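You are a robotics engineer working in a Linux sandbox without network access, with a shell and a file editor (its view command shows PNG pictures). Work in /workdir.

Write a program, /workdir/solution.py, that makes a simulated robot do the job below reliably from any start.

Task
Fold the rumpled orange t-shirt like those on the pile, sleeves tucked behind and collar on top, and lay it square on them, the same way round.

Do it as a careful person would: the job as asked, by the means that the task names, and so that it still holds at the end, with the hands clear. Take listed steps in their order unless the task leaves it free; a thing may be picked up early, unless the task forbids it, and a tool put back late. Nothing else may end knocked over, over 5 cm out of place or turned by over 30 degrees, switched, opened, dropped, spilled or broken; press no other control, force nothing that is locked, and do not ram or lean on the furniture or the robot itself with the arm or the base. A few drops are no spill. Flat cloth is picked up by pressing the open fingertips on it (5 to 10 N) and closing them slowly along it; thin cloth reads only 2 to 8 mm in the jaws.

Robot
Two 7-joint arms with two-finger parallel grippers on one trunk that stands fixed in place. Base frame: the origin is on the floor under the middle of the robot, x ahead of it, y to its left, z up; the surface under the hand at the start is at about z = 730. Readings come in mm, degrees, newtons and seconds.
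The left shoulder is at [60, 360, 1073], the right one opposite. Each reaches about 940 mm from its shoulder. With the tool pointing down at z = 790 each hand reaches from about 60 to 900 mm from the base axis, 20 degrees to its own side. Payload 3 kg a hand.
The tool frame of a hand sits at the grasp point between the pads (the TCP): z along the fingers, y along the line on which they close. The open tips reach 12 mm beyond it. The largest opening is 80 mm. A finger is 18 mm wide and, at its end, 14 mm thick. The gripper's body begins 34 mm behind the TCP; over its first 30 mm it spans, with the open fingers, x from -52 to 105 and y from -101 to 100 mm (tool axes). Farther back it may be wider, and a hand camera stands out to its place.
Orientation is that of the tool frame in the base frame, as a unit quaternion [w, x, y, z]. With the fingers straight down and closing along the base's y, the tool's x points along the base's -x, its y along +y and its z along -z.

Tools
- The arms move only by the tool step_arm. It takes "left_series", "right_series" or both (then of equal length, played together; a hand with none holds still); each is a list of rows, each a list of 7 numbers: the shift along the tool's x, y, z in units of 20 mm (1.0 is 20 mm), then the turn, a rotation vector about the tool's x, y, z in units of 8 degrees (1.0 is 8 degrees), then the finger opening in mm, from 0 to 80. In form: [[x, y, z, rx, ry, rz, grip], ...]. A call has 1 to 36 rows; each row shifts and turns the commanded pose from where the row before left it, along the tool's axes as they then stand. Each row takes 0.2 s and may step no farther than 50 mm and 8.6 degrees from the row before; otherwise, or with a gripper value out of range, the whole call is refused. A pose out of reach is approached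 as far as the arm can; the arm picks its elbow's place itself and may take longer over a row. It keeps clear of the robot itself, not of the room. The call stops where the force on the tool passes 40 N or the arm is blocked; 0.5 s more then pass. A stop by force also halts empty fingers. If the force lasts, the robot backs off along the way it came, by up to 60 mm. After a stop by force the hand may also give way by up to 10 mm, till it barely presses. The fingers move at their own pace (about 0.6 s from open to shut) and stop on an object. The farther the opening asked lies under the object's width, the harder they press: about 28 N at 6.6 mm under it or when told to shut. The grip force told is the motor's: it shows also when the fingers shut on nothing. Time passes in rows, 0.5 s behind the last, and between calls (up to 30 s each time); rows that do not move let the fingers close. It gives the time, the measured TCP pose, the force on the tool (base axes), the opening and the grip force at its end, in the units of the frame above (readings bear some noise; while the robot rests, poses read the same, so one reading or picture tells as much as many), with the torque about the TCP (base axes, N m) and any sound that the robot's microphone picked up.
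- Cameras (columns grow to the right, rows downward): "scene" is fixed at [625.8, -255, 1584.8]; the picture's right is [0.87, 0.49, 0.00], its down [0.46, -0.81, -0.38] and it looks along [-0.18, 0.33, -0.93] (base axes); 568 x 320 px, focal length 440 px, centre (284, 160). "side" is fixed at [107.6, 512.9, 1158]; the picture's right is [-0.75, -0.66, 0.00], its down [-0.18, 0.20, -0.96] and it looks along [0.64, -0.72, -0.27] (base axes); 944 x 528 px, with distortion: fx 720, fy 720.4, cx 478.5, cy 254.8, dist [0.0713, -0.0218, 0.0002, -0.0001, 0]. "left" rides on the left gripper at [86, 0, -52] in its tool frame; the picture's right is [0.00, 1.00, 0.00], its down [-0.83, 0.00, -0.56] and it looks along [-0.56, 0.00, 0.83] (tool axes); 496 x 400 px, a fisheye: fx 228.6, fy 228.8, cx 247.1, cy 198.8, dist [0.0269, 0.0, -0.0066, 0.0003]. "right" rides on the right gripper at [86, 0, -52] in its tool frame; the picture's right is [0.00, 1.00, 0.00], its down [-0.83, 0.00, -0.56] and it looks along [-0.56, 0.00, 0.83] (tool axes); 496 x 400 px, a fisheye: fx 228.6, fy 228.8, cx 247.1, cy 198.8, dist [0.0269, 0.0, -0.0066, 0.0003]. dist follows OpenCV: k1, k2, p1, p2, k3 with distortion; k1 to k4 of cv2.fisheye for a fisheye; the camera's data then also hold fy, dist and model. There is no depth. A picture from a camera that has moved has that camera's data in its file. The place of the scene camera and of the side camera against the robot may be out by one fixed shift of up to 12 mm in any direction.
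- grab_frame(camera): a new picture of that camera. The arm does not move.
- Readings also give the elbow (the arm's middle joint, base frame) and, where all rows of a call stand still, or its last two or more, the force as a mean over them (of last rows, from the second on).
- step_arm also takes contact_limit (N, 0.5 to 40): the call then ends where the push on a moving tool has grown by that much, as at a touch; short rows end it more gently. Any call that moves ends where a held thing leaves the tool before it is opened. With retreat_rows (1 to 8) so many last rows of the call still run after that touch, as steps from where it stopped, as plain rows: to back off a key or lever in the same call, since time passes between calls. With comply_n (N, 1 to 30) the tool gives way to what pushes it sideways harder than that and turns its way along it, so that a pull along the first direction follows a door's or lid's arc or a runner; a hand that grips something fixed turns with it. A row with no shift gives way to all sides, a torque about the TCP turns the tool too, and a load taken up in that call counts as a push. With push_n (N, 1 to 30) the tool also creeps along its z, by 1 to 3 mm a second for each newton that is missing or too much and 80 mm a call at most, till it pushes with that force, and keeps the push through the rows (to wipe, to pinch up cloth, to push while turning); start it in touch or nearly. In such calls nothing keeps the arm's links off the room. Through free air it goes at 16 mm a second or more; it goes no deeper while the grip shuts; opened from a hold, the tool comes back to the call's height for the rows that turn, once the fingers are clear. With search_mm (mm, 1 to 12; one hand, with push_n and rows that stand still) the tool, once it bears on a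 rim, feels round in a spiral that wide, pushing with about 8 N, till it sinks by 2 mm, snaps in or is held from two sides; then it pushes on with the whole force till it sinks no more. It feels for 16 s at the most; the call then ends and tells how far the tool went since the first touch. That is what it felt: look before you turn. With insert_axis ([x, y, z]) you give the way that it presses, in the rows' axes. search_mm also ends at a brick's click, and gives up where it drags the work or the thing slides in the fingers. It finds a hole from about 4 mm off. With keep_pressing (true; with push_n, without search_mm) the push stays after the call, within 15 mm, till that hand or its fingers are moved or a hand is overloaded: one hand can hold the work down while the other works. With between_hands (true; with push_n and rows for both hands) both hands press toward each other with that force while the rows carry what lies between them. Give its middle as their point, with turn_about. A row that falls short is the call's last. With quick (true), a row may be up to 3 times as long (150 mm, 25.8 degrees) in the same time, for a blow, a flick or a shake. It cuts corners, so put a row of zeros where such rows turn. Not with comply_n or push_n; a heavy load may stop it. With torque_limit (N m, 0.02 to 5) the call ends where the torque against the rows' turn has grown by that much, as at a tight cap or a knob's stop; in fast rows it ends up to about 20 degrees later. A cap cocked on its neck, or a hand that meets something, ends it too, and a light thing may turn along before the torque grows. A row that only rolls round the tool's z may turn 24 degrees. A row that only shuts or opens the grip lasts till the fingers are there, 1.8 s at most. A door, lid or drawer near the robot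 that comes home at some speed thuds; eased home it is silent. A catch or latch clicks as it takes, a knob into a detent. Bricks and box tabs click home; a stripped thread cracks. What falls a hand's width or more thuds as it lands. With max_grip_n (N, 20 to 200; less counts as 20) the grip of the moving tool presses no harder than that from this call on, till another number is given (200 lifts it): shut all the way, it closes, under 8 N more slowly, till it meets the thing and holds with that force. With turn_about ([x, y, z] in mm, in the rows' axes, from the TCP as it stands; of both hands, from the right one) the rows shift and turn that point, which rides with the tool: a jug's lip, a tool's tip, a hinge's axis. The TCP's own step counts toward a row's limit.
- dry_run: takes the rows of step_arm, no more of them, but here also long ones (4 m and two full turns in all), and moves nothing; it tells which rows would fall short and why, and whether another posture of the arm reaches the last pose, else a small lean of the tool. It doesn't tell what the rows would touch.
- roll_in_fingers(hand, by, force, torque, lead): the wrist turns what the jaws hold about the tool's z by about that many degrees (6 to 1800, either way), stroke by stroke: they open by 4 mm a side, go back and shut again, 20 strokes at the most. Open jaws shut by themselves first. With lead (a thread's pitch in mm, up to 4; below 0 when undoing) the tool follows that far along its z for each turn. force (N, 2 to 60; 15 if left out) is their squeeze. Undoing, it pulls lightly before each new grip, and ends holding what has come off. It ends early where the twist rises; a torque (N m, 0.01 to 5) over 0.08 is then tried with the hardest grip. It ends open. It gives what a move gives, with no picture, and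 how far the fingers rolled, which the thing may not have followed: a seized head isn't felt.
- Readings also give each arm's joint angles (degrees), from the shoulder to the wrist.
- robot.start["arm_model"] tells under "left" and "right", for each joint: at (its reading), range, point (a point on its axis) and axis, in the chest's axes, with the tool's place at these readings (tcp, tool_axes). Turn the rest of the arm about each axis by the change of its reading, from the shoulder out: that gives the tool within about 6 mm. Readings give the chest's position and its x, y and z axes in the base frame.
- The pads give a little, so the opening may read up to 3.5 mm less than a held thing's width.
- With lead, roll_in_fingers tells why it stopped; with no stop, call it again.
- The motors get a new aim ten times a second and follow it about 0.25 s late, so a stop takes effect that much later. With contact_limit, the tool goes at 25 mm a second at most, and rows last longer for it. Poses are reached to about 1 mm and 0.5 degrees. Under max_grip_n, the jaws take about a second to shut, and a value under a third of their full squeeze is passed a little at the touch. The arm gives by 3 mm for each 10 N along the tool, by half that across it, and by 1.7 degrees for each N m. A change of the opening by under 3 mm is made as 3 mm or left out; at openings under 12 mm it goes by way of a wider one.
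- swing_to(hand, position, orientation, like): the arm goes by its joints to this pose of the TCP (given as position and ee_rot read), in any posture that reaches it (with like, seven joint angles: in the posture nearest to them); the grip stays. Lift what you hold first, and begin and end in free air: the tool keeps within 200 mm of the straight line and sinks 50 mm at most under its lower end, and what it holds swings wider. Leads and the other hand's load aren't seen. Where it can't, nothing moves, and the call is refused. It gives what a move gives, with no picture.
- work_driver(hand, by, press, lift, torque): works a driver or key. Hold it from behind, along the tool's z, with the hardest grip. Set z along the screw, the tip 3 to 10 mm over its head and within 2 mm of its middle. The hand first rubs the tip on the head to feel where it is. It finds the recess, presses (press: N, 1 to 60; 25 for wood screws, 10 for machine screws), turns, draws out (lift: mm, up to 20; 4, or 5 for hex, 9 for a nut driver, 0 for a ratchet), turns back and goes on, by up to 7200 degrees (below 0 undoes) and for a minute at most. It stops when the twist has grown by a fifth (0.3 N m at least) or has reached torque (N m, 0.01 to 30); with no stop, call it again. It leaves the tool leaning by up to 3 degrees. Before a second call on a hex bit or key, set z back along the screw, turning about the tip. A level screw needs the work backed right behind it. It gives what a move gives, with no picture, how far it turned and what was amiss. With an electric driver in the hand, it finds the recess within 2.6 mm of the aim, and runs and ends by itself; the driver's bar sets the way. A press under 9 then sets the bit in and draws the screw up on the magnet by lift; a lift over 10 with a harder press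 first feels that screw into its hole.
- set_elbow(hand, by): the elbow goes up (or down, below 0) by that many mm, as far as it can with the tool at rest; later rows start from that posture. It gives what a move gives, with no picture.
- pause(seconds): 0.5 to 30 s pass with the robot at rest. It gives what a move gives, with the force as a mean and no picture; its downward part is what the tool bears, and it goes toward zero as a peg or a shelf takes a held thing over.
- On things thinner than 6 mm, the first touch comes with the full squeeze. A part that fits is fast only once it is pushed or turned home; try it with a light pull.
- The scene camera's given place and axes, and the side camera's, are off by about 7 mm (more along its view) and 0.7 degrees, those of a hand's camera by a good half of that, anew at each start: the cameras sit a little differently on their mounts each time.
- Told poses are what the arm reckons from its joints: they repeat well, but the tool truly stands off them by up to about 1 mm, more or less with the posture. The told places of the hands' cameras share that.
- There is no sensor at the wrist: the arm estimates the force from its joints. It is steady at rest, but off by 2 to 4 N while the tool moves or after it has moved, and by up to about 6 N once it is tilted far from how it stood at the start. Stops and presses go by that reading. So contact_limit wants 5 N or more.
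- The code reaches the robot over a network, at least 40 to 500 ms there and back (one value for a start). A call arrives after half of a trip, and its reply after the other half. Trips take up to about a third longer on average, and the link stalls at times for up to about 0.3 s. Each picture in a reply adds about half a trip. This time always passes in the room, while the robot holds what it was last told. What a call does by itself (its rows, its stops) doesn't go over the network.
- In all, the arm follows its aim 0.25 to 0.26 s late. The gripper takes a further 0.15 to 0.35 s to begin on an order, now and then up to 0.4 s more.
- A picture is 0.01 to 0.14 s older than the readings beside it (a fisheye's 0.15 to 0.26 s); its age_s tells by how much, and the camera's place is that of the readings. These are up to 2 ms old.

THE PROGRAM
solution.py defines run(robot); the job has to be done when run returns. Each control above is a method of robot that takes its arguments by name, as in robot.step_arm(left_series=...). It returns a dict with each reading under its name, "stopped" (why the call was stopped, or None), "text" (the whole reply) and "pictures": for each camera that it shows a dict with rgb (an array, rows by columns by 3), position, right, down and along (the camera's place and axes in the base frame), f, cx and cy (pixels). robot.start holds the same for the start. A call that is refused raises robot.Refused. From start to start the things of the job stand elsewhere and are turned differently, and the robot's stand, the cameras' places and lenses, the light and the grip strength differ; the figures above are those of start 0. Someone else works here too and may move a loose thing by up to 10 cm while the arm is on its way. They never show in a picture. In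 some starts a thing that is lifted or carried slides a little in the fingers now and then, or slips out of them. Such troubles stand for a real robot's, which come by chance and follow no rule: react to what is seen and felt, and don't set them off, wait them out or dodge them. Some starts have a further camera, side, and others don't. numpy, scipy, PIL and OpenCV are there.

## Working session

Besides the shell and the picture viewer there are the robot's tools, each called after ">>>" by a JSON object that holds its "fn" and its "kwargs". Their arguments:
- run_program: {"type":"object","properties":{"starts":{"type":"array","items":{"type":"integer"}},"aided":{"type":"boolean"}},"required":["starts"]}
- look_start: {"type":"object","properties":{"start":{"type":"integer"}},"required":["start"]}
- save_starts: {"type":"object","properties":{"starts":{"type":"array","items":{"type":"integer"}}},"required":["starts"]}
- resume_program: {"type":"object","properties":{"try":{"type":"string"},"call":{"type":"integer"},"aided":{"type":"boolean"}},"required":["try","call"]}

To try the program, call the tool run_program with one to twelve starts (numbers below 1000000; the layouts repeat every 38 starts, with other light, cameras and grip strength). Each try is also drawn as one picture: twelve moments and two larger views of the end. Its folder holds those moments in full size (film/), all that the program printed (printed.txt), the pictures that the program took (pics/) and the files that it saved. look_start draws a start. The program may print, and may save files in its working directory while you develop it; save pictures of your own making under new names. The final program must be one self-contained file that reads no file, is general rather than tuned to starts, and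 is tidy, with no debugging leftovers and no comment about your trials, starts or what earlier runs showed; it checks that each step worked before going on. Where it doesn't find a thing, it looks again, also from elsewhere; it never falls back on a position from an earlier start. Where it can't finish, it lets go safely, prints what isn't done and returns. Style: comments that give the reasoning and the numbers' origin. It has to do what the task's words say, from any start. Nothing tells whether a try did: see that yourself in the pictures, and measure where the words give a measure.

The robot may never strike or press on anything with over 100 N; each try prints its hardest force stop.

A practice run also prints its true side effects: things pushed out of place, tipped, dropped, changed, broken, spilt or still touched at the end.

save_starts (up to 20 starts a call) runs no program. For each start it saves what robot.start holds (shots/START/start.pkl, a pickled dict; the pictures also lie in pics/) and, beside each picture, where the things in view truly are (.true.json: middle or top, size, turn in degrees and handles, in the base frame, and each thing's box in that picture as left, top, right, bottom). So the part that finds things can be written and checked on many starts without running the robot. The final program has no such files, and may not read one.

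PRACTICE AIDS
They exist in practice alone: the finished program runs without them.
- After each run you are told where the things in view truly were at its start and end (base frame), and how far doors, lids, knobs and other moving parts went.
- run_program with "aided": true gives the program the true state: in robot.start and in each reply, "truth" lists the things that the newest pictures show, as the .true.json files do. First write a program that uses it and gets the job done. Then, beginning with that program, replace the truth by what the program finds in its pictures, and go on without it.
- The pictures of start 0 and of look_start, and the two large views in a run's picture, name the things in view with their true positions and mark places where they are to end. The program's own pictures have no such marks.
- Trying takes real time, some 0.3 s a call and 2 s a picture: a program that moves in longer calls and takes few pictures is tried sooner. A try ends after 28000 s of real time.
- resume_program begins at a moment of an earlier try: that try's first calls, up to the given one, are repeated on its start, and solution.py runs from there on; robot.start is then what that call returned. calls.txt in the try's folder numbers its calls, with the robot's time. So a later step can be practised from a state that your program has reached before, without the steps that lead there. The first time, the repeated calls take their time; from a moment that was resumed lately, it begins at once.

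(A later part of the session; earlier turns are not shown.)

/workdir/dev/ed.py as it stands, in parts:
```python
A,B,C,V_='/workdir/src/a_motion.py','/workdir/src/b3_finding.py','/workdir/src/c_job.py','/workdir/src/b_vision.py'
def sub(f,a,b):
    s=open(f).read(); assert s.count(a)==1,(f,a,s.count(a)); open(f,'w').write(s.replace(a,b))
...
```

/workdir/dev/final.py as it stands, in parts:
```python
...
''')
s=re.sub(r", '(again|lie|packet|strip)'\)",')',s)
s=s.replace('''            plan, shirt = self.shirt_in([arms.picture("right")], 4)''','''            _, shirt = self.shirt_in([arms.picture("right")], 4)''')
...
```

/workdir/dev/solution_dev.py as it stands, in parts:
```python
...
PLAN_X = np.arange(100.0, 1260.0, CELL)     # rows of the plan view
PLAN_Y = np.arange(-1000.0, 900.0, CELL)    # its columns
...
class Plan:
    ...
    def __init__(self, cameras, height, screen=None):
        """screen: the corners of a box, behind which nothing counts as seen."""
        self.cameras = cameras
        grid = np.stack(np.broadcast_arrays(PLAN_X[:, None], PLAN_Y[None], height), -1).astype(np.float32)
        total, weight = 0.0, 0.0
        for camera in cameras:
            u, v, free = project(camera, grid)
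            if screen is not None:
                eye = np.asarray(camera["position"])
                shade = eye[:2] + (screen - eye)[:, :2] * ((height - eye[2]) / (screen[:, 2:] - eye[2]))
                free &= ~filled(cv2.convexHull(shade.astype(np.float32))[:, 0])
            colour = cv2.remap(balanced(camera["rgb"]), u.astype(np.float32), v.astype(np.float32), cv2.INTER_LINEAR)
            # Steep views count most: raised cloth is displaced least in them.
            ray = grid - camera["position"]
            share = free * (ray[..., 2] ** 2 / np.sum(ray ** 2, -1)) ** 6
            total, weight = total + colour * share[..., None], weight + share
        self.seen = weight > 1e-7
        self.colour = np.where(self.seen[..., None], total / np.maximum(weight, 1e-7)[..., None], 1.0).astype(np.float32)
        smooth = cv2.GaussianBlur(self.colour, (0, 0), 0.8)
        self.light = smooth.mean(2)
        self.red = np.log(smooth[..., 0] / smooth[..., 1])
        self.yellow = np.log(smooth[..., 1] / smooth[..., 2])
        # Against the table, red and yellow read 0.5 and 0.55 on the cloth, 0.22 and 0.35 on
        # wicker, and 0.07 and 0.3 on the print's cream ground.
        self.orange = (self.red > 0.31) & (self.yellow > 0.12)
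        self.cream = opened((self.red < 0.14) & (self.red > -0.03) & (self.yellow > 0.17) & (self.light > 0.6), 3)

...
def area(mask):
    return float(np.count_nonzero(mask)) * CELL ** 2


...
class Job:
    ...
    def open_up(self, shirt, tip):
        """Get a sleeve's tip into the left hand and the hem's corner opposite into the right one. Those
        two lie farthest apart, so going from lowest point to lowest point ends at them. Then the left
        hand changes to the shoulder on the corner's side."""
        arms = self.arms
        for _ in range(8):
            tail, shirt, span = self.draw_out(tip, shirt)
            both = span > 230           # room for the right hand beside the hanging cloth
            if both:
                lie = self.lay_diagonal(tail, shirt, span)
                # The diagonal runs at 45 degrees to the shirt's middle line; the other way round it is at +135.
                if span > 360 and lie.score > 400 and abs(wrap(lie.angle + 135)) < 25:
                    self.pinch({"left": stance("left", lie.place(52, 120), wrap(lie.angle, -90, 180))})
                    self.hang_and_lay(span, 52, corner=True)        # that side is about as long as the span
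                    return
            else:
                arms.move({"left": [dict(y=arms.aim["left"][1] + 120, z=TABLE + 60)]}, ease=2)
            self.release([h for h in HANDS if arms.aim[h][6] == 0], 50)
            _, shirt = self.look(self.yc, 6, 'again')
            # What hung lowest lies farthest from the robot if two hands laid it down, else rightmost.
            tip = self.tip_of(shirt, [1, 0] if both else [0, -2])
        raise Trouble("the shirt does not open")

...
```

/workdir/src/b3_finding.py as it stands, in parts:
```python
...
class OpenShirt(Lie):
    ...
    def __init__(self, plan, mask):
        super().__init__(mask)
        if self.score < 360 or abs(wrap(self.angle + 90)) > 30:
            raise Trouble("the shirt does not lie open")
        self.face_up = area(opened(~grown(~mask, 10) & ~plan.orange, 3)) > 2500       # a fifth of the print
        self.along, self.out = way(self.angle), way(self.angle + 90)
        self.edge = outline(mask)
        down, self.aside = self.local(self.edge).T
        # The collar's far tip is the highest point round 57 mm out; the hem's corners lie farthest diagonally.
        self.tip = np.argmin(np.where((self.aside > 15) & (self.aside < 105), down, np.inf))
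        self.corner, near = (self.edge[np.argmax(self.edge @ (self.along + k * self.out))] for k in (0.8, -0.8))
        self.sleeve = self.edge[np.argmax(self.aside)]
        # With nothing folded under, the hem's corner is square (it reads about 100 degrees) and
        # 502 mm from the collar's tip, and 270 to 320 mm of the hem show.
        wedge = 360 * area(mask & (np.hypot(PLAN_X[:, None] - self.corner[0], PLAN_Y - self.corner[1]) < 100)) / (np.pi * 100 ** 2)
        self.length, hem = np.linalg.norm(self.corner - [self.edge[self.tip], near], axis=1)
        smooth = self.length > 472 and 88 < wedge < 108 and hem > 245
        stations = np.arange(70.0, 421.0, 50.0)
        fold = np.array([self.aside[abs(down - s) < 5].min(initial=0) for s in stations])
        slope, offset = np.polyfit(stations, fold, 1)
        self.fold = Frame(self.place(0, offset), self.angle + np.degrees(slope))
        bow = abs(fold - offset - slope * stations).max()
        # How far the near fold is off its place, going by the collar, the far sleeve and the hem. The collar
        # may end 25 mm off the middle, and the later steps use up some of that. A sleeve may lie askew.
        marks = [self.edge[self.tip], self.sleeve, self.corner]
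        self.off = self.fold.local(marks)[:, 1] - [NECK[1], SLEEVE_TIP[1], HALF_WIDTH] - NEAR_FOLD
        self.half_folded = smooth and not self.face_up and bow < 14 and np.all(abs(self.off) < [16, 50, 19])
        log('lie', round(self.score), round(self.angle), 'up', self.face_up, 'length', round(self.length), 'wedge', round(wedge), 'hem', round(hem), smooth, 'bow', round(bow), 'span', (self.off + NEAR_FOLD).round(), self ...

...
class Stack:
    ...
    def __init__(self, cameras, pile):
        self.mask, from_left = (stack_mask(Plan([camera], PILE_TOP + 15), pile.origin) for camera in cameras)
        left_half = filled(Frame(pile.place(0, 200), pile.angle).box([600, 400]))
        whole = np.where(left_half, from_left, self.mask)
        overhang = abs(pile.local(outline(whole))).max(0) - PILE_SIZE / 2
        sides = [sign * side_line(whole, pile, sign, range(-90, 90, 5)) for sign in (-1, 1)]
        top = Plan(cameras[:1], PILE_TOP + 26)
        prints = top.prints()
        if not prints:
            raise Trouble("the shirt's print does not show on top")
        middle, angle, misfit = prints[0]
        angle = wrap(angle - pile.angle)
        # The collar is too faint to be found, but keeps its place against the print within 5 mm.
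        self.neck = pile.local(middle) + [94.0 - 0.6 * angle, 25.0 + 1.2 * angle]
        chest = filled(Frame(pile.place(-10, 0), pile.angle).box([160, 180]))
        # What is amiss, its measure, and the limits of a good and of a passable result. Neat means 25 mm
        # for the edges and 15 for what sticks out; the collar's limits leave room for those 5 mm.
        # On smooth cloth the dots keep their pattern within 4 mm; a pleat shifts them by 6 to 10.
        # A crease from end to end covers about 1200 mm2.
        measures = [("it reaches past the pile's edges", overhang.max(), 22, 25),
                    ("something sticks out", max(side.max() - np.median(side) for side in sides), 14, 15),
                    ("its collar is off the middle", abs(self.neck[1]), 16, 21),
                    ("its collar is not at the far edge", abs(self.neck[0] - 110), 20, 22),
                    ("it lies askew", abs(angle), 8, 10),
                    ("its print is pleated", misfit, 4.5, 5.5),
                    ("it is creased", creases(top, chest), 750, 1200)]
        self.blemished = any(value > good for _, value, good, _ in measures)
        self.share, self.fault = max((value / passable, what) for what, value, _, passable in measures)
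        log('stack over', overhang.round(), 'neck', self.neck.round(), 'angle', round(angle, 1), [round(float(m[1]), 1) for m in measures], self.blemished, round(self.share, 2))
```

```bash
cd /workdir && PYTHONPATH=dev python3 - <<'E'
from ed import *
BV='src/b_vision.py'; B3='src/b3_finding.py'
sub(BV,'''        self.colour = np.where(self.seen[..., None], total / np.maximum(weight, 1e-7)[..., None], 1.0).astype(np.float32)
        smooth = cv2.GaussianBlur(self.colour, (0, 0), 0.8)
''','''        colour = np.where(self.seen[..., None], total / np.maximum(weight, 1e-7)[..., None], 1.0).astype(np.float32)
        self.colour = colour  # DEV
        smooth = cv2.GaussianBlur(colour, (0, 0), 0.8)
''')
sub(BV,'        self.cameras = cameras\n','        self.cameras = cameras  # DEV\n')
sub(B3,'''        wedge = 360 * area(mask & (np.hypot(PLAN_X[:, None] - self.corner[0], PLAN_Y - self.corner[1]) < 100)) / (np.pi * 100 ** 2)
''','''        circle = np.hypot(PLAN_X[:, None] - self.corner[0], PLAN_Y - self.corner[1]) < 100
        wedge = 360 * area(mask & circle) / (np.pi * 100 ** 2)
''')
sub(B3,'A crease from end to end covers about 1200 mm2.','A crease from end to end covers over 1200 mm2.')
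sub(C,'The diagonal runs at 45 degrees to the shirt\'s middle line; the other way round it is at +135.','Hung by that diagonal, its hem points to -135 degrees; the other way round, to +135.')
sub('dev/final.py','''s=re.sub(r", '(again''','''s=re.sub(r"(?m)^.*# DEV\\n",'',s)
s=re.sub(r", '(again''')
E
sh dev/build.sh; cp solution.py dev/solution_dev.py; python3 dev/final.py; grep -nE 'DEV|log\(|dbg|_tb|tag' solution.py; awk 'length>120{print FNR": "length}' solution.py; python3 dev/fake4.py 031_start35 "ATTEMPTS=1"; python3 dev/fake4.py 031_start27 "ATTEMPTS=1";  cp solution.py dev/final_A.py; python3 -c "
import random; random.seed(2612); S=[]
while len(S)<11:
    n=random.randrange(100,900000)
    if n%38 not in [s%38 for s in S]+[17]: S.append(n)
S.insert(5,38*777+17); print(S,[s%38 for s in S])"
```

```text
ok
367:        self.red = np.log(smooth[..., 0] / smooth[..., 1])
368:        self.yellow = np.log(smooth[..., 1] / smooth[..., 2])
688:    fine, coarse = (cv2.GaussianBlur(np.log(plan.light) * plain, (0, 0), blur / CELL)
The shirt lies folded on the pile.

The shirt lies folded on the pile.

[182081, 714688, 450083, 5769, 231491, 29543, 135196, 127183, 515019, 253826, 653134, 181192] [23, 22, 11, 31, 33, 17, 30, 35, 5, 24, 28, 8]
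```

```bash
cd /workdir; cmp solution.py dev/final_A.py && echo same; wc solution.py; python3 -c "import ast;ast.parse(open('solution.py').read())"
```

```text
same
 1385 10082 75766 solution.py
```

>>> {"fn": "run_program", "kwargs": {"starts": [182081,714688,450083,5769,231491,29543,135196,127183,515019,253826,653134,181192]}}

```text
start 182081: the program ran to its end; ended at 365 s after 176 calls; force stops 0; side effects: none; picture: runs/032_start182081/film.png
truly, at the start (base frame, mm): orange t-shirt middle [496.0, -123.0, 756.0], its own corners (two of the hem, then the upper outer ends) [[444.0, -153.0, 736.0], [464.0, -103.0, 732.0], [510.0, -155.0, 731.0], [475.0, 21.0, 737.0]], the middle of its top edge [530.0, -80.0, 732.0], 20% lying open; folded orange t-shirt middle [588.0, -497.0, 761.0], turned -109.0 degrees; folded orange t-shirt middle [584.0, -503.0, 740.0], turned -112.0 degrees
truly, at the end (base frame, mm): orange t-shirt middle [548.0, -477.0, 785.0], its own corners (two of the hem, then the upper outer ends) [[659.0, -410.0, 776.0], [626.0, -583.0, 773.0], [596.0, -469.0, 799.0], [613.0, -451.0, 787.0]], the middle of its top edge [666.0, -523.0, 773.0], 30% lying open; folded orange t-shirt middle [568.0, -487.0, 761.0], turned -108.0 degrees; folded orange t-shirt middle [569.0, -493.0, 740.0], turned -109.0 degrees
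The shirt lies folded on the pile.

start 714688: the program ran to its end; ended at 335 s after 150 calls; force stops 0; side effects: none; picture: runs/032_start714688/film.png
truly, at the start (base frame, mm): orange t-shirt middle [662.0, 72.0, 756.0], its own corners (two of the hem, then the upper outer ends) [[604.0, 57.0, 736.0], [636.0, 100.0, 732.0], [667.0, 38.0, 731.0], [680.0, 217.0, 737.0]], the middle of its top edge [707.0, 105.0, 732.0], 21% lying open; folded orange t-shirt middle [746.0, -331.0, 761.0], turned -117.0 degrees; folded orange t-shirt middle [741.0, -333.0, 740.0], turned -119.0 degrees
truly, at the end (base frame, mm): orange t-shirt middle [740.0, -315.0, 785.0], its own corners (two of the hem, then the upper outer ends) [[853.0, -297.0, 780.0], [790.0, -422.0, 774.0], [795.0, -320.0, 794.0], [795.0, -295.0, 784.0]], the middle of its top edge [856.0, -373.0, 775.0], 30% lying open; folded orange t-shirt middle [744.0, -323.0, 761.0], turned -116.0 degrees; folded orange t-shirt middle [748.0, -325.0, 740.0], turned -117.0 degrees
The shirt lies folded on the pile.

start 450083: the program ran to its end; ended at 774 s after 323 calls; force stops 0; side effects: none; picture: runs/032_start450083/film.png
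truly, at the start (base frame, mm): orange t-shirt middle [741.0, 81.0, 756.0], its own corners (two of the hem, then the upper outer ends) [[696.0, 42.0, 736.0], [706.0, 94.0, 732.0], [761.0, 52.0, 731.0], [693.0, 219.0, 737.0]], the middle of its top edge [767.0, 130.0, 732.0], 20% lying open; folded orange t-shirt middle [801.0, -301.0, 761.0], turned -118.0 degrees; folded orange t-shirt middle [795.0, -303.0, 740.0], turned -121.0 degrees
truly, at the end (base frame, mm): orange t-shirt middle [795.0, -283.0, 784.0], its own corners (two of the hem, then the upper outer ends) [[927.0, -281.0, 781.0], [830.0, -424.0, 779.0], [859.0, -292.0, 781.0], [845.0, -252.0, 789.0]], the middle of its top edge [907.0, -336.0, 782.0], 30% lying open; folded orange t-shirt middle [797.0, -292.0, 761.0], turned -118.0 degrees; folded orange t-shirt middle [803.0, -290.0, 740.0], turned -119.0 degrees
Setback: the fold came out crooked
The shirt lies folded on the pile.

start 5769: the program ran to its end; ended at 290 s after 152 calls; force stops 0; side effects: none; picture: runs/032_start5769/film.png
truly, at the start (base frame, mm): orange t-shirt middle [586.0, 31.0, 756.0], its own corners (two of the hem, then the upper outer ends) [[534.0, 0.0, 736.0], [554.0, 50.0, 732.0], [600.0, -1.0, 731.0], [565.0, 175.0, 737.0]], the middle of its top edge [620.0, 74.0, 732.0], 20% lying open; folded orange t-shirt middle [631.0, -445.0, 761.0], turned -97.0 degrees; folded orange t-shirt middle [628.0, -459.0, 740.0], turned -100.0 degrees
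truly, at the end (base frame, mm): orange t-shirt middle [614.0, -436.0, 784.0], its own corners (two of the hem, then the upper outer ends) [[701.0, -344.0, 768.0], [693.0, -528.0, 782.0], [667.0, -411.0, 788.0], [654.0, -397.0, 777.0]], the middle of its top edge [746.0, -460.0, 773.0], 31% lying open; folded orange t-shirt middle [629.0, -444.0, 761.0], turned -97.0 degrees; folded orange t-shirt middle [631.0, -452.0, 740.0], turned -98.0 degrees
The shirt lies folded on the pile.

start 231491: the program ran to its end; ended at 307 s after 150 calls; force stops 0; side effects: none; picture: runs/032_start231491/film.png
truly, at the start (base frame, mm): orange t-shirt middle [648.0, -56.0, 756.0], its own corners (two of the hem, then the upper outer ends) [[589.0, -62.0, 736.0], [628.0, -25.0, 732.0], [648.0, -91.0, 731.0], [689.0, 84.0, 737.0]], the middle of its top edge [698.0, -31.0, 732.0], 20% lying open; folded orange t-shirt middle [749.0, -349.0, 761.0], turned -119.0 degrees; folded orange t-shirt middle [744.0, -351.0, 740.0], turned -122.0 degrees
truly, at the end (base frame, mm): orange t-shirt middle [740.0, -340.0, 784.0], its own corners (two of the hem, then the upper outer ends) [[851.0, -294.0, 779.0], [762.0, -462.0, 777.0], [807.0, -352.0, 786.0], [798.0, -324.0, 787.0]], the middle of its top edge [867.0, -396.0, 766.0], 32% lying open; folded orange t-shirt middle [749.0, -347.0, 761.0], turned -118.0 degrees; folded orange t-shirt middle [751.0, -348.0, 740.0], turned -119.0 degrees
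The shirt lies folded on the pile.

start 29543: the program ran to its end; ended at 338 s after 162 calls; force stops 1, the hardest at 40 N; side effects: none; picture: runs/032_start29543/film.png
truly, at the start (base frame, mm): orange t-shirt middle [437.0, -80.0, 756.0], its own corners (two of the hem, then the upper outer ends) [[379.0, -92.0, 736.0], [413.0, -51.0, 732.0], [441.0, -114.0, 731.0], [463.0, 64.0, 737.0]], the middle of its top edge [484.0, -50.0, 732.0], 20% lying open; folded orange t-shirt middle [405.0, -424.0, 761.0], turned -69.0 degrees; folded orange t-shirt middle [407.0, -428.0, 740.0], turned -72.0 degrees
truly, at the end (base frame, mm): orange t-shirt middle [399.0, -425.0, 782.0], its own corners (two of the hem, then the upper outer ends) [[454.0, -322.0, 790.0], [529.0, -497.0, 759.0], [464.0, -382.0, 787.0], [428.0, -367.0, 778.0]], the middle of its top edge [517.0, -372.0, 773.0], 31% lying open; folded orange t-shirt middle [418.0, -417.0, 761.0], turned -69.0 degrees; folded orange t-shirt middle [421.0, -419.0, 740.0], turned -70.0 degrees
The shirt lies folded on the pile.

start 135196: the program ran to its end; ended at 306 s after 148 calls; force stops 0; side effects: none; picture: runs/032_start135196/film.png
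truly, at the start (base frame, mm): orange t-shirt middle [625.0, 17.0, 756.0], its own corners (two of the hem, then the upper outer ends) [[570.0, -7.0, 736.0], [596.0, 40.0, 732.0], [635.0, -16.0, 731.0], [621.0, 163.0, 737.0]], the middle of its top edge [664.0, 56.0, 732.0], 20% lying open; folded orange t-shirt middle [763.0, -345.0, 761.0], turned -92.0 degrees
truly, at the end (base frame, mm): orange t-shirt middle [749.0, -346.0, 786.0], its own corners (two of the hem, then the upper outer ends) [[827.0, -273.0, 774.0], [840.0, -428.0, 773.0], [821.0, -349.0, 779.0], [771.0, -314.0, 783.0]], the middle of its top edge [878.0, -344.0, 770.0], 30% lying open; folded orange t-shirt middle [756.0, -347.0, 761.0], turned -91.0 degrees; folded orange t-shirt middle [761.0, -353.0, 740.0], turned -92.0 degrees
The shirt lies folded on the pile.

start 127183: the program ran to its end; ended at 355 s after 162 calls; force stops 0; side effects: none; picture: runs/032_start127183/film.png
truly, at the start (base frame, mm): orange t-shirt middle [571.0, 76.0, 756.0], its own corners (two of the hem, then the upper outer ends) [[515.0, 55.0, 736.0], [544.0, 101.0, 732.0], [580.0, 42.0, 731.0], [576.0, 222.0, 737.0]], the middle of its top edge [613.0, 112.0, 732.0], 20% lying open; folded orange t-shirt middle [680.0, -269.0, 761.0], turned -110.0 degrees; folded orange t-shirt middle [676.0, -275.0, 740.0], turned -112.0 degrees
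truly, at the end (base frame, mm): orange t-shirt middle [662.0, -252.0, 783.0], its own corners (two of the hem, then the upper outer ends) [[800.0, -204.0, 779.0], [727.0, -360.0, 775.0], [706.0, -278.0, 778.0], [717.0, -232.0, 781.0]], the middle of its top edge [783.0, -288.0, 773.0], 30% lying open; folded orange t-shirt middle [672.0, -262.0, 761.0], turned -108.0 degrees; folded orange t-shirt middle [674.0, -268.0, 740.0], turned -110.0 degrees
The shirt lies folded on the pile.

start 515019: the program ran to its end; ended at 361 s after 161 calls; force stops 0; side effects: none; picture: runs/032_start515019/film.png
truly, at the start (base frame, mm): orange t-shirt middle [621.0, -206.0, 756.0], its own corners (two of the hem, then the upper outer ends) [[569.0, -237.0, 736.0], [589.0, -187.0, 732.0], [635.0, -238.0, 731.0], [599.0, -62.0, 737.0]], the middle of its top edge [655.0, -163.0, 732.0], 20% lying open; folded orange t-shirt middle [625.0, -501.0, 761.0], turned -85.0 degrees; folded orange t-shirt middle [628.0, -506.0, 740.0], turned -88.0 degrees
truly, at the end (base frame, mm): orange t-shirt middle [609.0, -487.0, 782.0], its own corners (two of the hem, then the upper outer ends) [[681.0, -389.0, 778.0], [719.0, -581.0, 775.0], [660.0, -463.0, 792.0], [661.0, -458.0, 779.0]], the middle of its top edge [743.0, -479.0, 773.0], 32% lying open; folded orange t-shirt middle [631.0, -490.0, 761.0], turned -84.0 degrees; folded orange t-shirt middle [636.0, -487.0, 740.0], turned -85.0 degrees
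The shirt lies folded on the pile.

start 253826: the program ran to its end; ended at 366 s after 170 calls; force stops 1, the hardest at 40 N; side effects: none; picture: runs/032_start253826/film.png
truly, at the start (base frame, mm): orange t-shirt middle [583.0, -81.0, 756.0], its own corners (two of the hem, then the upper outer ends) [[524.0, -88.0, 736.0], [562.0, -50.0, 732.0], [584.0, -116.0, 731.0], [622.0, 60.0, 737.0]], the middle of its top edge [632.0, -55.0, 732.0], 20% lying open; folded orange t-shirt middle [668.0, -465.0, 761.0], turned -106.0 degrees; folded orange t-shirt middle [663.0, -474.0, 740.0], turned -109.0 degrees
truly, at the end (base frame, mm): orange t-shirt middle [632.0, -449.0, 783.0], its own corners (two of the hem, then the upper outer ends) [[734.0, -397.0, 782.0], [701.0, -558.0, 776.0], [681.0, -454.0, 780.0], [695.0, -441.0, 778.0]], the middle of its top edge [754.0, -484.0, 773.0], 31% lying open; folded orange t-shirt middle [652.0, -461.0, 761.0], turned -109.0 degrees; folded orange t-shirt middle [651.0, -462.0, 740.0], turned -108.0 degrees
The shirt lies folded on the pile.

start 653134: the program ran to its end; ended at 316 s after 152 calls; force stops 0; side effects: none; picture: runs/032_start653134/film.png
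truly, at the start (base frame, mm): orange t-shirt middle [441.0, 58.0, 756.0], its own corners (two of the hem, then the upper outer ends) [[381.0, 55.0, 736.0], [422.0, 90.0, 732.0], [438.0, 23.0, 731.0], [490.0, 195.0, 737.0]], the middle of its top edge [491.0, 80.0, 732.0], 20% lying open; folded orange t-shirt middle [391.0, -209.0, 761.0], turned -102.0 degrees; folded orange t-shirt middle [388.0, -221.0, 740.0], turned -105.0 degrees; wash basket middle [745.0, 560.0, 795.0], turned -90.0 degrees
truly, at the end (base frame, mm): orange t-shirt middle [367.0, -185.0, 786.0], its own corners (two of the hem, then the upper outer ends) [[438.0, -97.0, 777.0], [447.0, -280.0, 773.0], [428.0, -176.0, 796.0], [448.0, -157.0, 777.0]], the middle of its top edge [493.0, -224.0, 777.0], 29% lying open; folded orange t-shirt middle [389.0, -193.0, 761.0], turned -101.0 degrees; folded orange t-shirt middle [388.0, -204.0, 740.0], turned -103.0 degrees
The shirt lies folded on the pile.

start 181192: the program ran to its end; ended at 256 s after 111 calls; force stops 0; side effects: none; picture: runs/032_start181192/film.png
truly, at the start (base frame, mm): orange t-shirt middle [582.0, 54.0, 756.0], its own corners (two of the hem, then the upper outer ends) [[527.0, 30.0, 736.0], [553.0, 77.0, 732.0], [592.0, 21.0, 731.0], [579.0, 200.0, 737.0]], the middle of its top edge [621.0, 93.0, 732.0], 20% lying open; folded orange t-shirt middle [668.0, -239.0, 761.0], turned -92.0 degrees; folded orange t-shirt middle [665.0, -249.0, 740.0], turned -95.0 degrees; wash basket middle [845.0, 510.0, 795.0], turned -90.0 degrees
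truly, at the end (base frame, mm): orange t-shirt middle [661.0, -232.0, 787.0], its own corners (two of the hem, then the upper outer ends) [[717.0, -156.0, 784.0], [747.0, -304.0, 774.0], [727.0, -211.0, 791.0], [705.0, -207.0, 787.0]], the middle of its top edge [790.0, -236.0, 770.0], 29% lying open; folded orange t-shirt middle [668.0, -239.0, 761.0], turned -92.0 degrees; folded orange t-shirt middle [665.0, -249.0, 740.0], turned -95.0 degrees
The shirt lies folded on the pile.
```

```bash
cd /workdir/runs; ls 032_start182081 032_start182081/film; ls 032_start182081/pics | tail -12
```

```text
032_start182081:
calls.txt
film
film.png
pics
printed.txt
solution.py

032_start182081/film:
00_0s.png
01_17s.png
02_46s.png
03_68s.png
04_88s.png
05_116s.png
06_139s.png
07_177s.png
08_210s.png
09_252s.png
10_314s.png
11_365s.png
184_right.json
184_right.png
187_right.json
187_right.png
198_right.json
198_right.png
207_right.json
207_right.png
210_right.json
210_right.png
212_right.json
212_right.png
```

View /workdir/runs/032_start182081/film.png

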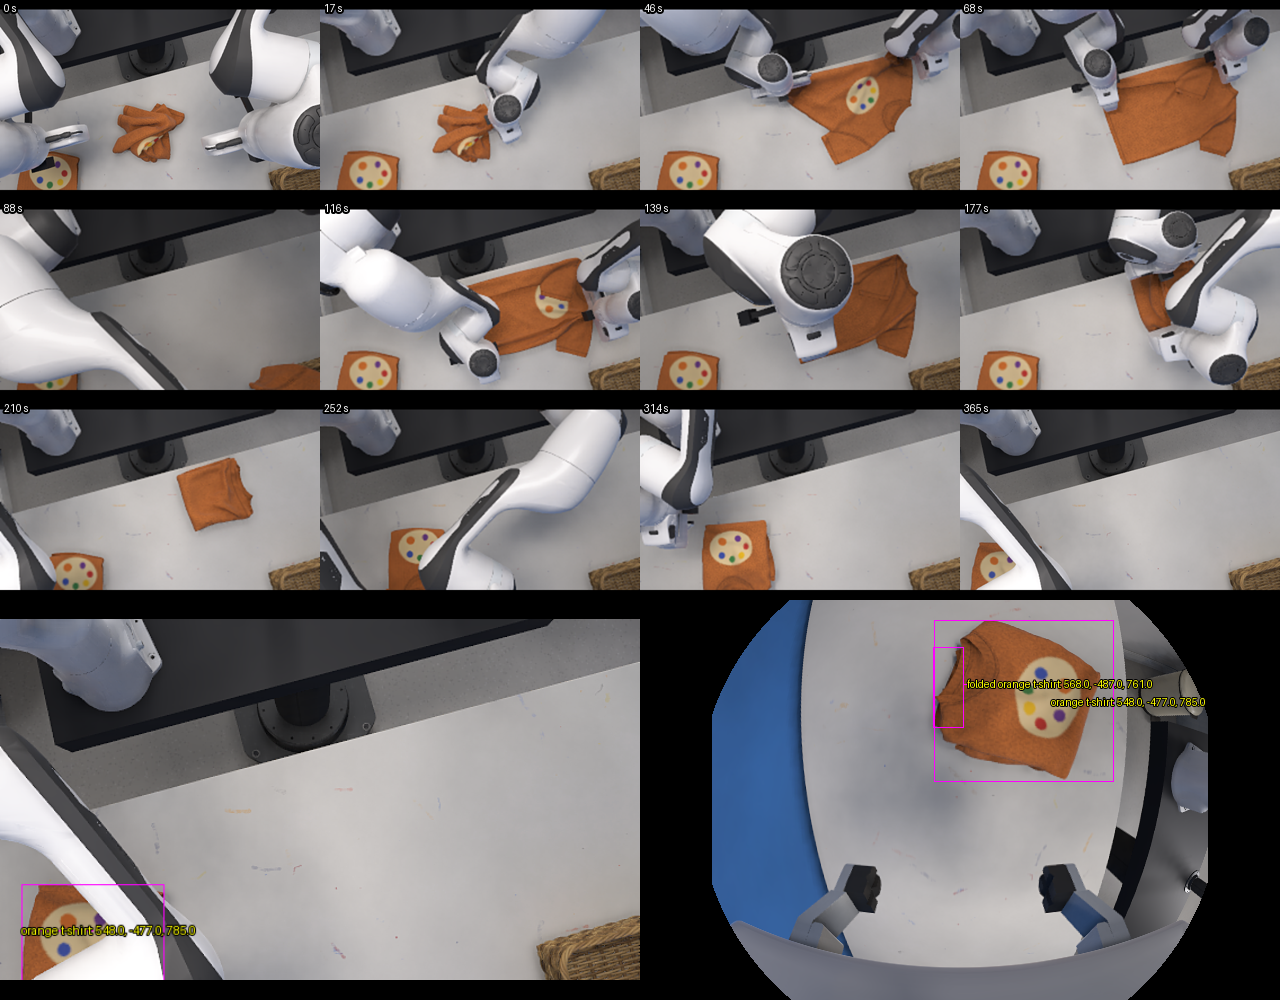

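```bash
cd /workdir; cat dev/sheet.py | head -80; cat dev/score.py | head -80; cat runs/032_start182081/pics/212_right.json; cat shots/0/pics/*scene*.true.json 2>/dev/null | head -60
```

```text
"sheet.py RUN starts(comma|all) glob [cols] [half-size mm] [scale]: crops of the plan pictures round the shirt, one row a start"
import sys,glob,os,re,cv2,numpy as np,pickle
sys.path.insert(0,'/workdir/dev')
from zoom import *
run=sys.argv[1]; starts=sorted(int(d.split('start')[1]) for d in glob.glob(f'/workdir/runs/{run}_start*')) if sys.argv[2]=='all' else list(map(int,sys.argv[2].split(',')))
pat=re.compile(sys.argv[3]); cols=int(sys.argv[4]); half=float(sys.argv[5]) if len(sys.argv)>5 else 310; sc=float(sys.argv[6]) if len(sys.argv)>6 else 0.55
N=int(2*half*sc); ims=[]
for n in starts:
    d=f'/workdir/runs/{run}_start{n}/'
    fs=sorted((f for f in os.listdir(d) if re.match(r'[ds]\d\d_',f) and not f.endswith('png') and pat.search(f)),key=lambda f:f[1:3])
    if len(sys.argv)>7: fs=fs[int(sys.argv[7]):]
    while len(ims)%cols and len(sys.argv)>7: ims.append(ims[0]*0)
    for f in fs:
        if f.endswith('pkl'):
            cams=pickle.load(open(d+f,'rb')); z=785 if 'end' in f or 'pile' in f else 737
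            plan=Plan(cams,float(z)); g=plan.garments()
            if 'end' in f or 'pile' in f: m=max(g,key=lambda m:area(m&plan.cream))
            else: m=max(g,key=lambda m:points_of(m)[:,1].mean()+area(m)/1000)
            p=points_of(m); c=(p.min(0)+p.max(0))/2
            im=ortho(cams,c[0]-half,c[0]+half,c[1]-half,c[1]+half,z,sc,False)
        else:
            im=cv2.imread(d+f); h,w=im.shape[:2]; k=N/min(w,int(h*1.3)); im=cv2.resize(im,None,fx=k,fy=k,interpolation=cv2.INTER_AREA); x=max(0,(im.shape[1]-N)//2); im=im[:,x:x+N]
        o=np.zeros((N,N,3),np.uint8); o[:min(N,im.shape[0]),:min(N,im.shape[1])]=im[:N,:N]
        cv2.putText(o,f'{n} {f[:-4]}',(4,14),0,0.5,(0,130,0),2); ims.append(o)
while len(ims)%cols: ims.append(ims[0]*0)
cv2.imwrite('/workdir/view/a.jpg',np.vstack([np.hstack(ims[i:i+cols]) for i in range(0,len(ims),cols)]),[1,88])
"true end state in the pile's frame, from the last logged picture"
import sys,glob,re,numpy as np
def way(a): return np.array([np.cos(np.radians(a)),np.sin(np.radians(a))])
for d in sorted(glob.glob(f'/workdir/runs/{sys.argv[1]}_start*'),key=lambda d:int(d.split('start')[1])):
    L=[l for l in open(d+'/log.txt') if ' pic ' in l and 'corners' in l and ' P[' in l]
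    if not L: continue
    l=L[-1]; g=lambda k:np.array(eval(re.search(r'\b'+k+r'=(\S+)',l).group(1)),float)
    P=re.findall(r'P(\[[-\d,]+\])(-?\d+)',l)[0]; o=np.array(eval(P[0])); a=float(P[1])
    f=lambda p:np.column_stack([(np.atleast_2d(p)[:,:2]-o)@way(a),(np.atleast_2d(p)[:,:2]-o)@way(a+90),np.atleast_2d(p)[:,2]-771]).round().astype(int)
    c=f(g('corners')); c=c[np.argsort(np.arctan2(c[:,1],c[:,0]))]
    print(d.split('start')[1],'corners',str(c.tolist()).replace(' ',''),'top',g('top_z')-771,'hem',str(f(g('own_corners'))[:2].tolist()).replace(' ',''),'neck',f(g('neck'))[0],g('lies_open'))
{"position": [662.0, -405.0, 1147.7], "right": [-1.0, -0.003, 0.0051], "down": [-0.0015, 0.9696, 0.2449], "along": [-0.0056, 0.2449, -0.9696], "f": 228.6, "cx": 247.1, "cy": 198.8, "fy": 228.8, "dist": [0.0269, 0.0, -0.0066, 0.0003], "model": "fisheye", "age_s": 0.202}{"time_s": 0.0, "things": [{"name": "orange t-shirt", "centre": [641.0, -54.0, 756.0], "corners": [[758.0, -28.0, 733.0], [639.0, 95.0, 738.0], [515.0, -78.0, 735.0], [638.0, -188.0, 760.0]], "top_z": 810.0, "own_corners": [[585.0, -73.0, 736.0], [614.0, -28.0, 732.0], [649.0, -88.0, 731.0], [650.0, 91.0, 737.0]], "lies_open": 0.2, "neck": [684.0, -19.0, 732.0], "box": [276, 176, 401, 306]}, {"name": "folded orange t-shirt", "centre": [686.0, -355.0, 761.0], "size": [215.0, 244.0, 21.0], "yaw": -89.0, "tilt": 0, "foot_top_z": [751.0, 771.0]}, {"name": "folded orange t-shirt", "centre": [684.0, -363.0, 740.0], "size": [215.0, 244.0, 21.0], "yaw": -92.0, "tilt": 0, "foot_top_z": [728.0, 752.0]}]}
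```

```bash
cd /workdir; sed -n 1,330p solution.py
```

```text
"""Fold the rumpled t-shirt like those on the pile and lay it square on them.

1. Open it. Hung from a tip, the corner farthest from that tip hangs lowest, so going from lowest
   point to lowest point brings a shoulder and a corner of the hem into the hands.
2. Hang it by a line down one side and lay it down again. Each time, pleats drop out and what lay
   beyond the pinches is folded over. That goes on till it lies face down, its near side folded in.
3. Fold the far side in, and the hem up onto the shoulders.
4. Lift the packet by its fold and lay it on the pile, collar up. If both hands cannot work over
   the pile, it is slid within their reach first, and back to its place afterwards.

Each step is checked by the opening of the jaws or in the pictures of the hands' cameras. If one
fails, the hands let go and the job begins anew from what lies on the table.
Lengths are in mm and angles in degrees, in the base frame.
"""
import contextlib
import itertools
import re

import cv2
import numpy as np
from scipy.spatial import cKDTree
from scipy.spatial.transform import Rotation, Slerp

TABLE = 730.0                           # this and the next few are from the robot's description
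HANDS = ("left", "right")
OUT = {"left": 1.0, "right": -1.0}      # sign of y on a hand's own side
SHOULDER = {h: np.array([60.0, 360.0 * OUT[h], 1073.0]) for h in HANDS}
DOWN = np.diag([-1.0, 1.0, -1.0])       # fingers down, closing along y
TIP = 12.0                              # the fingertips reach this far past the TCP


class Trouble(Exception):
    """A step did not come out as planned; the table has to be looked at anew."""


def unit(v):
    v = np.asarray(v, float)
    return v / max(np.linalg.norm(v), 1e-9)


def heading(v):
    return float(np.degrees(np.arctan2(v[1], v[0])))


def way(degrees):
    return np.array([np.cos(np.radians(degrees)), np.sin(np.radians(degrees))])


def wrap(degrees, middle=0.0, period=360.0):
    return (degrees - middle + period / 2) % period - period / 2 + middle


# ---------------------------------------------------------------- moving

def spare_reach(hand, position, finger_axis):
    """How much farther (mm) the wrist could go. From the arm model: the wrist centre lies
    207 mm behind the TCP and 88 mm off the tool's axis, and at most 719 mm from the shoulder."""
    to_shoulder = SHOULDER[hand] - (position - 207.0 * finger_axis)
    along = np.sum(to_shoulder * finger_axis, -1)
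    across = np.sqrt(np.maximum(np.sum(to_shoulder ** 2, -1) - along ** 2, 0.0))
    return 719.0 - np.hypot(along, across - 88.0)


def attitude(yaw, pitch, roll):
    """Tool axes. At yaw 0 the hand's camera is on the robot's side and looks ahead;
    a positive pitch swings the fingers ahead, a positive roll to the hand's left."""
    angles = np.stack([yaw, -np.asarray(pitch), roll], -1)
    return Rotation.from_euler("ZYX", angles, degrees=True).as_matrix() @ DOWN


def ease_of_reach(hand, position, finger_axis):
    """Zero where the wrist is neither stretched out nor folded up, else the mm that are missing.
    The elbow's range lets the wrist come no nearer to the shoulder than 212 mm; both limits get a margin."""
    spare = spare_reach(hand, position, finger_axis)
    return np.minimum(spare - 8.0, 0.0) + np.minimum(719.0 - spare - 228.0, 0.0)


def leaned(hand, poses):
    """Tool axes for rows of poses, leaning to or from the shoulder as far as reach demands."""
    axes = attitude(poses[:, 3], poses[:, 4], poses[:, 5])
    out = poses[:, :3] - SHOULDER[hand]
    hinge = np.stack([out[:, 1], -out[:, 0], 0 * out[:, 0]], -1)
    hinge /= np.linalg.norm(hinge, axis=1, keepdims=True)
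    z = axes[:, :, 2]
    hinge[spare_reach(hand, poses[:, :3], z) > 250] *= -1       # in the inner half of the reach, the other way
    leans = np.radians(np.arange(0.0, 70.0, 0.5))[:, None, None]
    tried = (z * np.cos(leans) + np.cross(hinge, z) * np.sin(leans)
             + hinge * np.sum(hinge * z, -1, keepdims=True) * (1 - np.cos(leans)))
    best = np.argmax(ease_of_reach(hand, poses[:, :3], tried), 0)
    return Rotation.from_rotvec(hinge * leans[best, 0]).as_matrix() @ axes


def between(frames, places):
    """Poses at fractional places in a list of them; the fingers take each opening at once."""
    poses = np.stack([np.interp(places, np.arange(len(frames)), c) for c in frames.T], 1)
    poses[:, 6] = frames[np.ceil(places - 1e-6).astype(int), 6]
    return poses


def level_pitch(hand, position, yaw, wanted=0.0):
    """The pitch nearest to the wanted one that brings a spot in reach with both fingertips level,
    and the mm of reach still missing. Beyond 22 degrees the hand's camera would touch the table."""
    pitches = np.array(sorted(np.arange(-35.0, 22.5), key=lambda p: abs(p - wanted)))
    ease = ease_of_reach(hand, np.asarray(position), attitude(yaw + 0 * pitches, pitches, 0 * pitches)[:, :, 2])
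    return pitches[np.argmax(ease)], -ease.max()


def stance(hand, spot, yaw, surface=TABLE):
    """Place, yaw and pitch for a pinch. Leaning sideways lifts one fingertip off the cloth, so far
    out the hand rather turns a little. 20 mm of missing reach make a lean of about 7 degrees."""
    tried = []
    for turn in (0, 15, -15, 30, -30, 45, -45, 60, -60):
        pitch, missing = level_pitch(hand, [*spot, surface + TIP], yaw + turn)
        tried.append((max(missing, 20.0), abs(turn), yaw + turn, pitch))
    _, _, yaw, pitch = min(tried)
    return dict(xy=np.asarray(spot), yaw=yaw, pitch=pitch, roll=0)


class Arms:
    """Both arms, steered by poses [x, y, z, yaw, pitch, roll, opening] in the base frame."""

    def __init__(self, robot):
        self.robot = robot
        self.now = robot.start
        self.script = None              # while a list, moves are noted in it and not made
        self.aim = {}                   # the pose that each hand was last sent to
        for h in HANDS:
            self.aim[h] = np.full(7, 0.0 if self.now[h + "_grasp_force"] > 10 else min(self.opening(h), 80.0))
            self._take_measured(h)

    def at(self, hand):
        return np.array(self.now[hand + "_position"], float)

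    def axes(self, hand):
        w, x, y, z = self.now[hand + "_ee_rot"]
        return Rotation.from_quat([x, y, z, w]).as_matrix()

    def opening(self, hand):
        return float(self.now[hand + "_grip_width"])

    def holds(self, hand):
        """Shut on nothing the jaws read 0, on this cloth 2 to 8 mm."""
        return self.aim[hand][6] == 0 and self.opening(hand) > 1.2

    def picture(self, hand):
        return self.robot.grab_frame(camera=hand)["pictures"][hand]

    def _take_measured(self, hand):
        yaw, pitch, roll = Rotation.from_matrix(self.axes(hand) @ DOWN).as_euler("ZYX", degrees=True)
        self.aim[hand][:6] = [*self.at(hand), wrap(yaw, -60 * OUT[hand]), -pitch, roll]

    def _missed(self, hand, pose):
        """The arm gives by up to 12 mm before the force stop at 40 N; more means that it did not get there."""
        return np.linalg.norm(self.at(hand) - pose[:3]) > 12

    def _keyframes(self, hand, steps, count):
        """Each step is a dict that changes the pose, or some of xy, x, y, z, yaw, pitch, roll and grip."""
        slots = dict(pose=slice(0, 7), xy=slice(0, 2), x=0, y=1, z=2, yaw=3, pitch=4, roll=5, grip=6)
        frames = [self.aim[hand].copy()]
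        for step in list(steps) + [{}] * (count - len(steps)):
            frames.append(frames[-1].copy())
            for name, value in step.items():
                frames[-1][slots[name]] = value
        return np.array(frames)

    def move(self, steps, pace=45.0, ease=0, wait=0, **options):
        """Take the hands through their lists of steps, in time with each other. pace is in mm a
        row; ease spreads the start and the stop over that many rows, so that hanging cloth
        swings less; wait adds rows at rest."""
        count = max(len(s) for s in steps.values())
        frames = {h: self._keyframes(h, steps.get(h, []), count) for h in HANDS}
        if self.script is not None:
            self.script += [{h: frames[h][k + 1] for h in HANDS} for k in range(count)]
            self.aim = {h: frames[h][-1].copy() for h in HANDS}
            return
        # Each step is cut into 60 pieces, and the rows are spread over what those take of a row's limits.
        grid = np.linspace(0, count, 60 * count + 1)
        dense, axes, cost = {}, {}, np.zeros(len(grid) - 1)
        for h in steps:
            dense[h] = between(frames[h], grid)
            axes[h] = Rotation.from_matrix(leaned(h, dense[h]))
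            shift = np.linalg.norm(np.diff(dense[h][:, :3], axis=0), axis=1)
            turn = np.degrees((axes[h][:-1].inv() * axes[h][1:]).magnitude())
            cost = np.maximum(cost, np.maximum(shift / pace, turn / 7.5))   # a row turns 8.6 at most
        done = np.concatenate([[0.0], np.cumsum(cost + 1e-6)])
        rows = max(int(np.ceil(done[-1] + ease - 0.01)), 1)
        k = np.arange(rows) + 0.5
        speed = np.minimum(1.0, np.minimum(k, rows - k) / ease) if ease else np.ones(rows)
        place = np.interp(np.cumsum(speed) / speed.sum() * done[-1], done, np.arange(len(grid)))
        place = np.concatenate([place, place[-1:].repeat(wait)])
        paths = {h: (between(frames[h], place / 60), Slerp(np.arange(len(grid)), axes[h])(place).as_matrix())
                 for h in steps}
        for first in range(0, len(place), 36):      # a call takes 36 rows
            self._play({h: (p[first:first + 36], r[first:first + 36]) for h, (p, r) in paths.items()}, options)

    def rows(self, steps, **options):
        """Play the steps as they are, one to a row, and go on from the height where they end."""
        if self.script is not None:
            return self.move({h: steps[h][-1:] for h in steps})
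        poses = {h: self._keyframes(h, steps[h], len(steps[h]))[1:] for h in steps}
        self._play({h: (p, leaned(h, p)) for h, p in poses.items()}, options)
        for h in steps:
            self.aim[h][2] = self.at(h)[2]

    def _series(self, paths, longest=(49.5, 8.5)):
        """Rows, each in the tool's axes as the row before leaves them, and just within a row's limits."""
        series = {}
        for h, (poses, axes) in paths.items():
            position, frame, rows = self.at(h), self.axes(h), []
            for pose, wanted in zip(poses, axes):
                shift = frame.T @ (pose[:3] - position)
                turn = np.degrees(Rotation.from_matrix(frame.T @ wanted).as_rotvec())
                shift *= min(1.0, longest[0] / max(np.linalg.norm(shift), 1e-9))
                turn *= min(1.0, longest[1] / max(np.linalg.norm(turn), 1e-9))
                rows.append([*(shift / 20).tolist(), *(turn / 8).tolist(), float(pose[6])])
                position = position + frame @ shift
                frame = frame @ Rotation.from_rotvec(turn, degrees=True).as_matrix()
            series[h + "_series"] = rows
        return series

    def _play(self, paths, options):
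        try:
            self.now = self.robot.step_arm(**self._series(paths), **options)
        except self.robot.Refused as refusal:
            raise Trouble("a move was refused: %s" % refusal) from refusal
        short = False
        for h, (poses, _) in paths.items():
            self.aim[h] = poses[-1].copy()
            if self._missed(h, poses[-1]) or self.now["stopped"]:
                short = True
                self._take_measured(h)
        if short:
            raise Trouble("a move fell short: %s" % (self.now["stopped"] or "out of reach"))

    def swing(self, hand, pose, elbow):
        """Go by the joints to a pose in free air, with the elbow from upright (0) to turned out (1).
        Turned out, it keeps the forearms apart, and the wrist from lining up with the forearm."""
        inward = -OUT[hand] * heading(pose[:2] - SHOULDER[hand][:2])
        # The first joint points the arm at the place, and the last one takes that turn back. The other
        # angles are about those of an arm over the table; they only have to be nearest to the right posture.
        like = [inward - 60 * elbow, 55 * elbow, 75 * elbow, 125, -60 * elbow, 55,
                inward + OUT[hand] * pose[3] + 20 * elbow]
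        x, y, z, w = Rotation.from_matrix(leaned(hand, pose[None])[0]).as_quat().tolist()
        try:
            self.now = self.robot.swing_to(hand=hand, position=pose[:3].tolist(), orientation=[w, x, y, z],
                                           like=[float(a) for a in like])
        except self.robot.Refused:
            return False
        self.aim[hand][:6] = pose[:6]
        if self._missed(hand, pose) or self.now["stopped"]:
            self._take_measured(hand)
        return True

    def travel(self, goals, clear=TABLE + 200.0, upright=True):
        """Take empty hands up and over to poses in free air. An arm that has wound itself up goes
        by its joints instead, and so does one whose elbow (the third joint) has strayed from upright."""
        poses = {h: self._keyframes(h, [goals[h]], 1)[-1] for h in goals}
        try:
            self.move({h: [dict(z=max(self.aim[h][2], clear)), goals[h]] for h in goals})
        except Trouble:
            if "force" in str(self.now["stopped"]):
                raise
        for h in goals:
            if self._missed(h, poses[h]) or (upright and abs(self.now[h + "_joint angles"][2]) > 35):
                self.swing(h, poses[h], 0.0)
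        if any(self._missed(h, poses[h]) for h in goals):
            self.move({h: [goals[h]] for h in goals})

    def _first_short_row(self, paths):
        try:
            text = self.robot.dry_run(**self._series(paths, (np.inf, np.inf)))["text"]
        except self.robot.Refused:
            return np.inf
        return min([int(row) for row in re.findall(r"row (\d+):", text)], default=np.inf)

    def perform(self, act, hands=HANDS, elbow=0.0):
        """Carry out the moves of act, whose first pose is in free air. An arm cannot change its
        posture while it holds cloth, so a dry run first picks elbows that get through all of them."""
        aim, self.script = {h: self.aim[h].copy() for h in HANDS}, []
        try:
            act()
        finally:
            script, self.script, self.aim = self.script, None, aim
        frames = {h: np.array([s[h] for s in script]) for h in hands}
        self.travel({h: dict(pose=frames[h][0]) for h in hands}, upright=not elbow)
        places = np.linspace(0, len(script) - 1, 36 // (len(script) - 1) * (len(script) - 1) + 1)[1:]
        paths = {h: (between(frames[h], places), leaned(h, between(frames[h], places))) for h in hands}
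        posture, got = dict.fromkeys(hands, 0.0), {}

        def adopt(elbows):
            for h, e in zip(hands, elbows):
                if posture[h] != e and self.swing(h, frames[h][0], e):
                    posture[h] = e

        choices = itertools.product((0.0, 0.5, 1.0), repeat=len(hands))
        for elbows in sorted(choices, key=lambda e: np.abs(np.subtract(e, elbow)).sum()):
            adopt(elbows)
            got[elbows] = self._first_short_row(paths)
            if got[elbows] == np.inf:
                break
        adopt(max(got, key=got.get))
        act()

# ---------------------------------------------------------------- seeing

CELL = 2.0                              # mm a pixel in the plan view, about what the cameras resolve
PLAN_X = np.arange(100.0, 1260.0, CELL)     # rows of the plan view
PLAN_Y = np.arange(-1000.0, 900.0, CELL)    # its columns
# The print's green, blue, red and purple dots (260 mm2 each), measured on the pile:
# mm from its middle toward the collar, and to the left.
DOTS = np.array([(-14.3, 3.6), (-29.1, -30.8), (-57.1, 52.9), (-83.9, 23.5)])


def project(camera, points):
    """Pixels of base-frame points in a hand's fisheye, and whether each is in free view."""
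    ray = points - camera["position"]
    x, y, z = ray @ camera["right"], ray @ camera["down"], ray @ camera["along"]
    r = np.hypot(x, y) + 1e-9
    angle = np.arctan2(r, z)
    bent = angle * np.polyval([*camera["dist"][::-1], 1.0], angle ** 2)
    u = camera["cx"] + camera["f"] * bent * x / r
    v = camera["cy"] + camera["fy"] * bent * y / r
    height, width = camera["rgb"].shape[:2]
    # Beyond 1.02 rad from the axis only the picture's corners are left, which resolve little.
    inside = (angle < 1.02) & (u > 2) & (u < width - 3) & (v > 2) & (v < height - 3)
    # The fingertips begin 13 degrees below the camera's axis, the gripper's body at 36;
    # open fingers leave a window of 14 degrees to each side between them.
    below, aside = np.arctan2(y, z), np.arctan2(abs(x), z)
    free = (below < np.radians(13)) | ((below < np.radians(35)) & (aside < np.radians(14)))
    return u, v, inside & free
```

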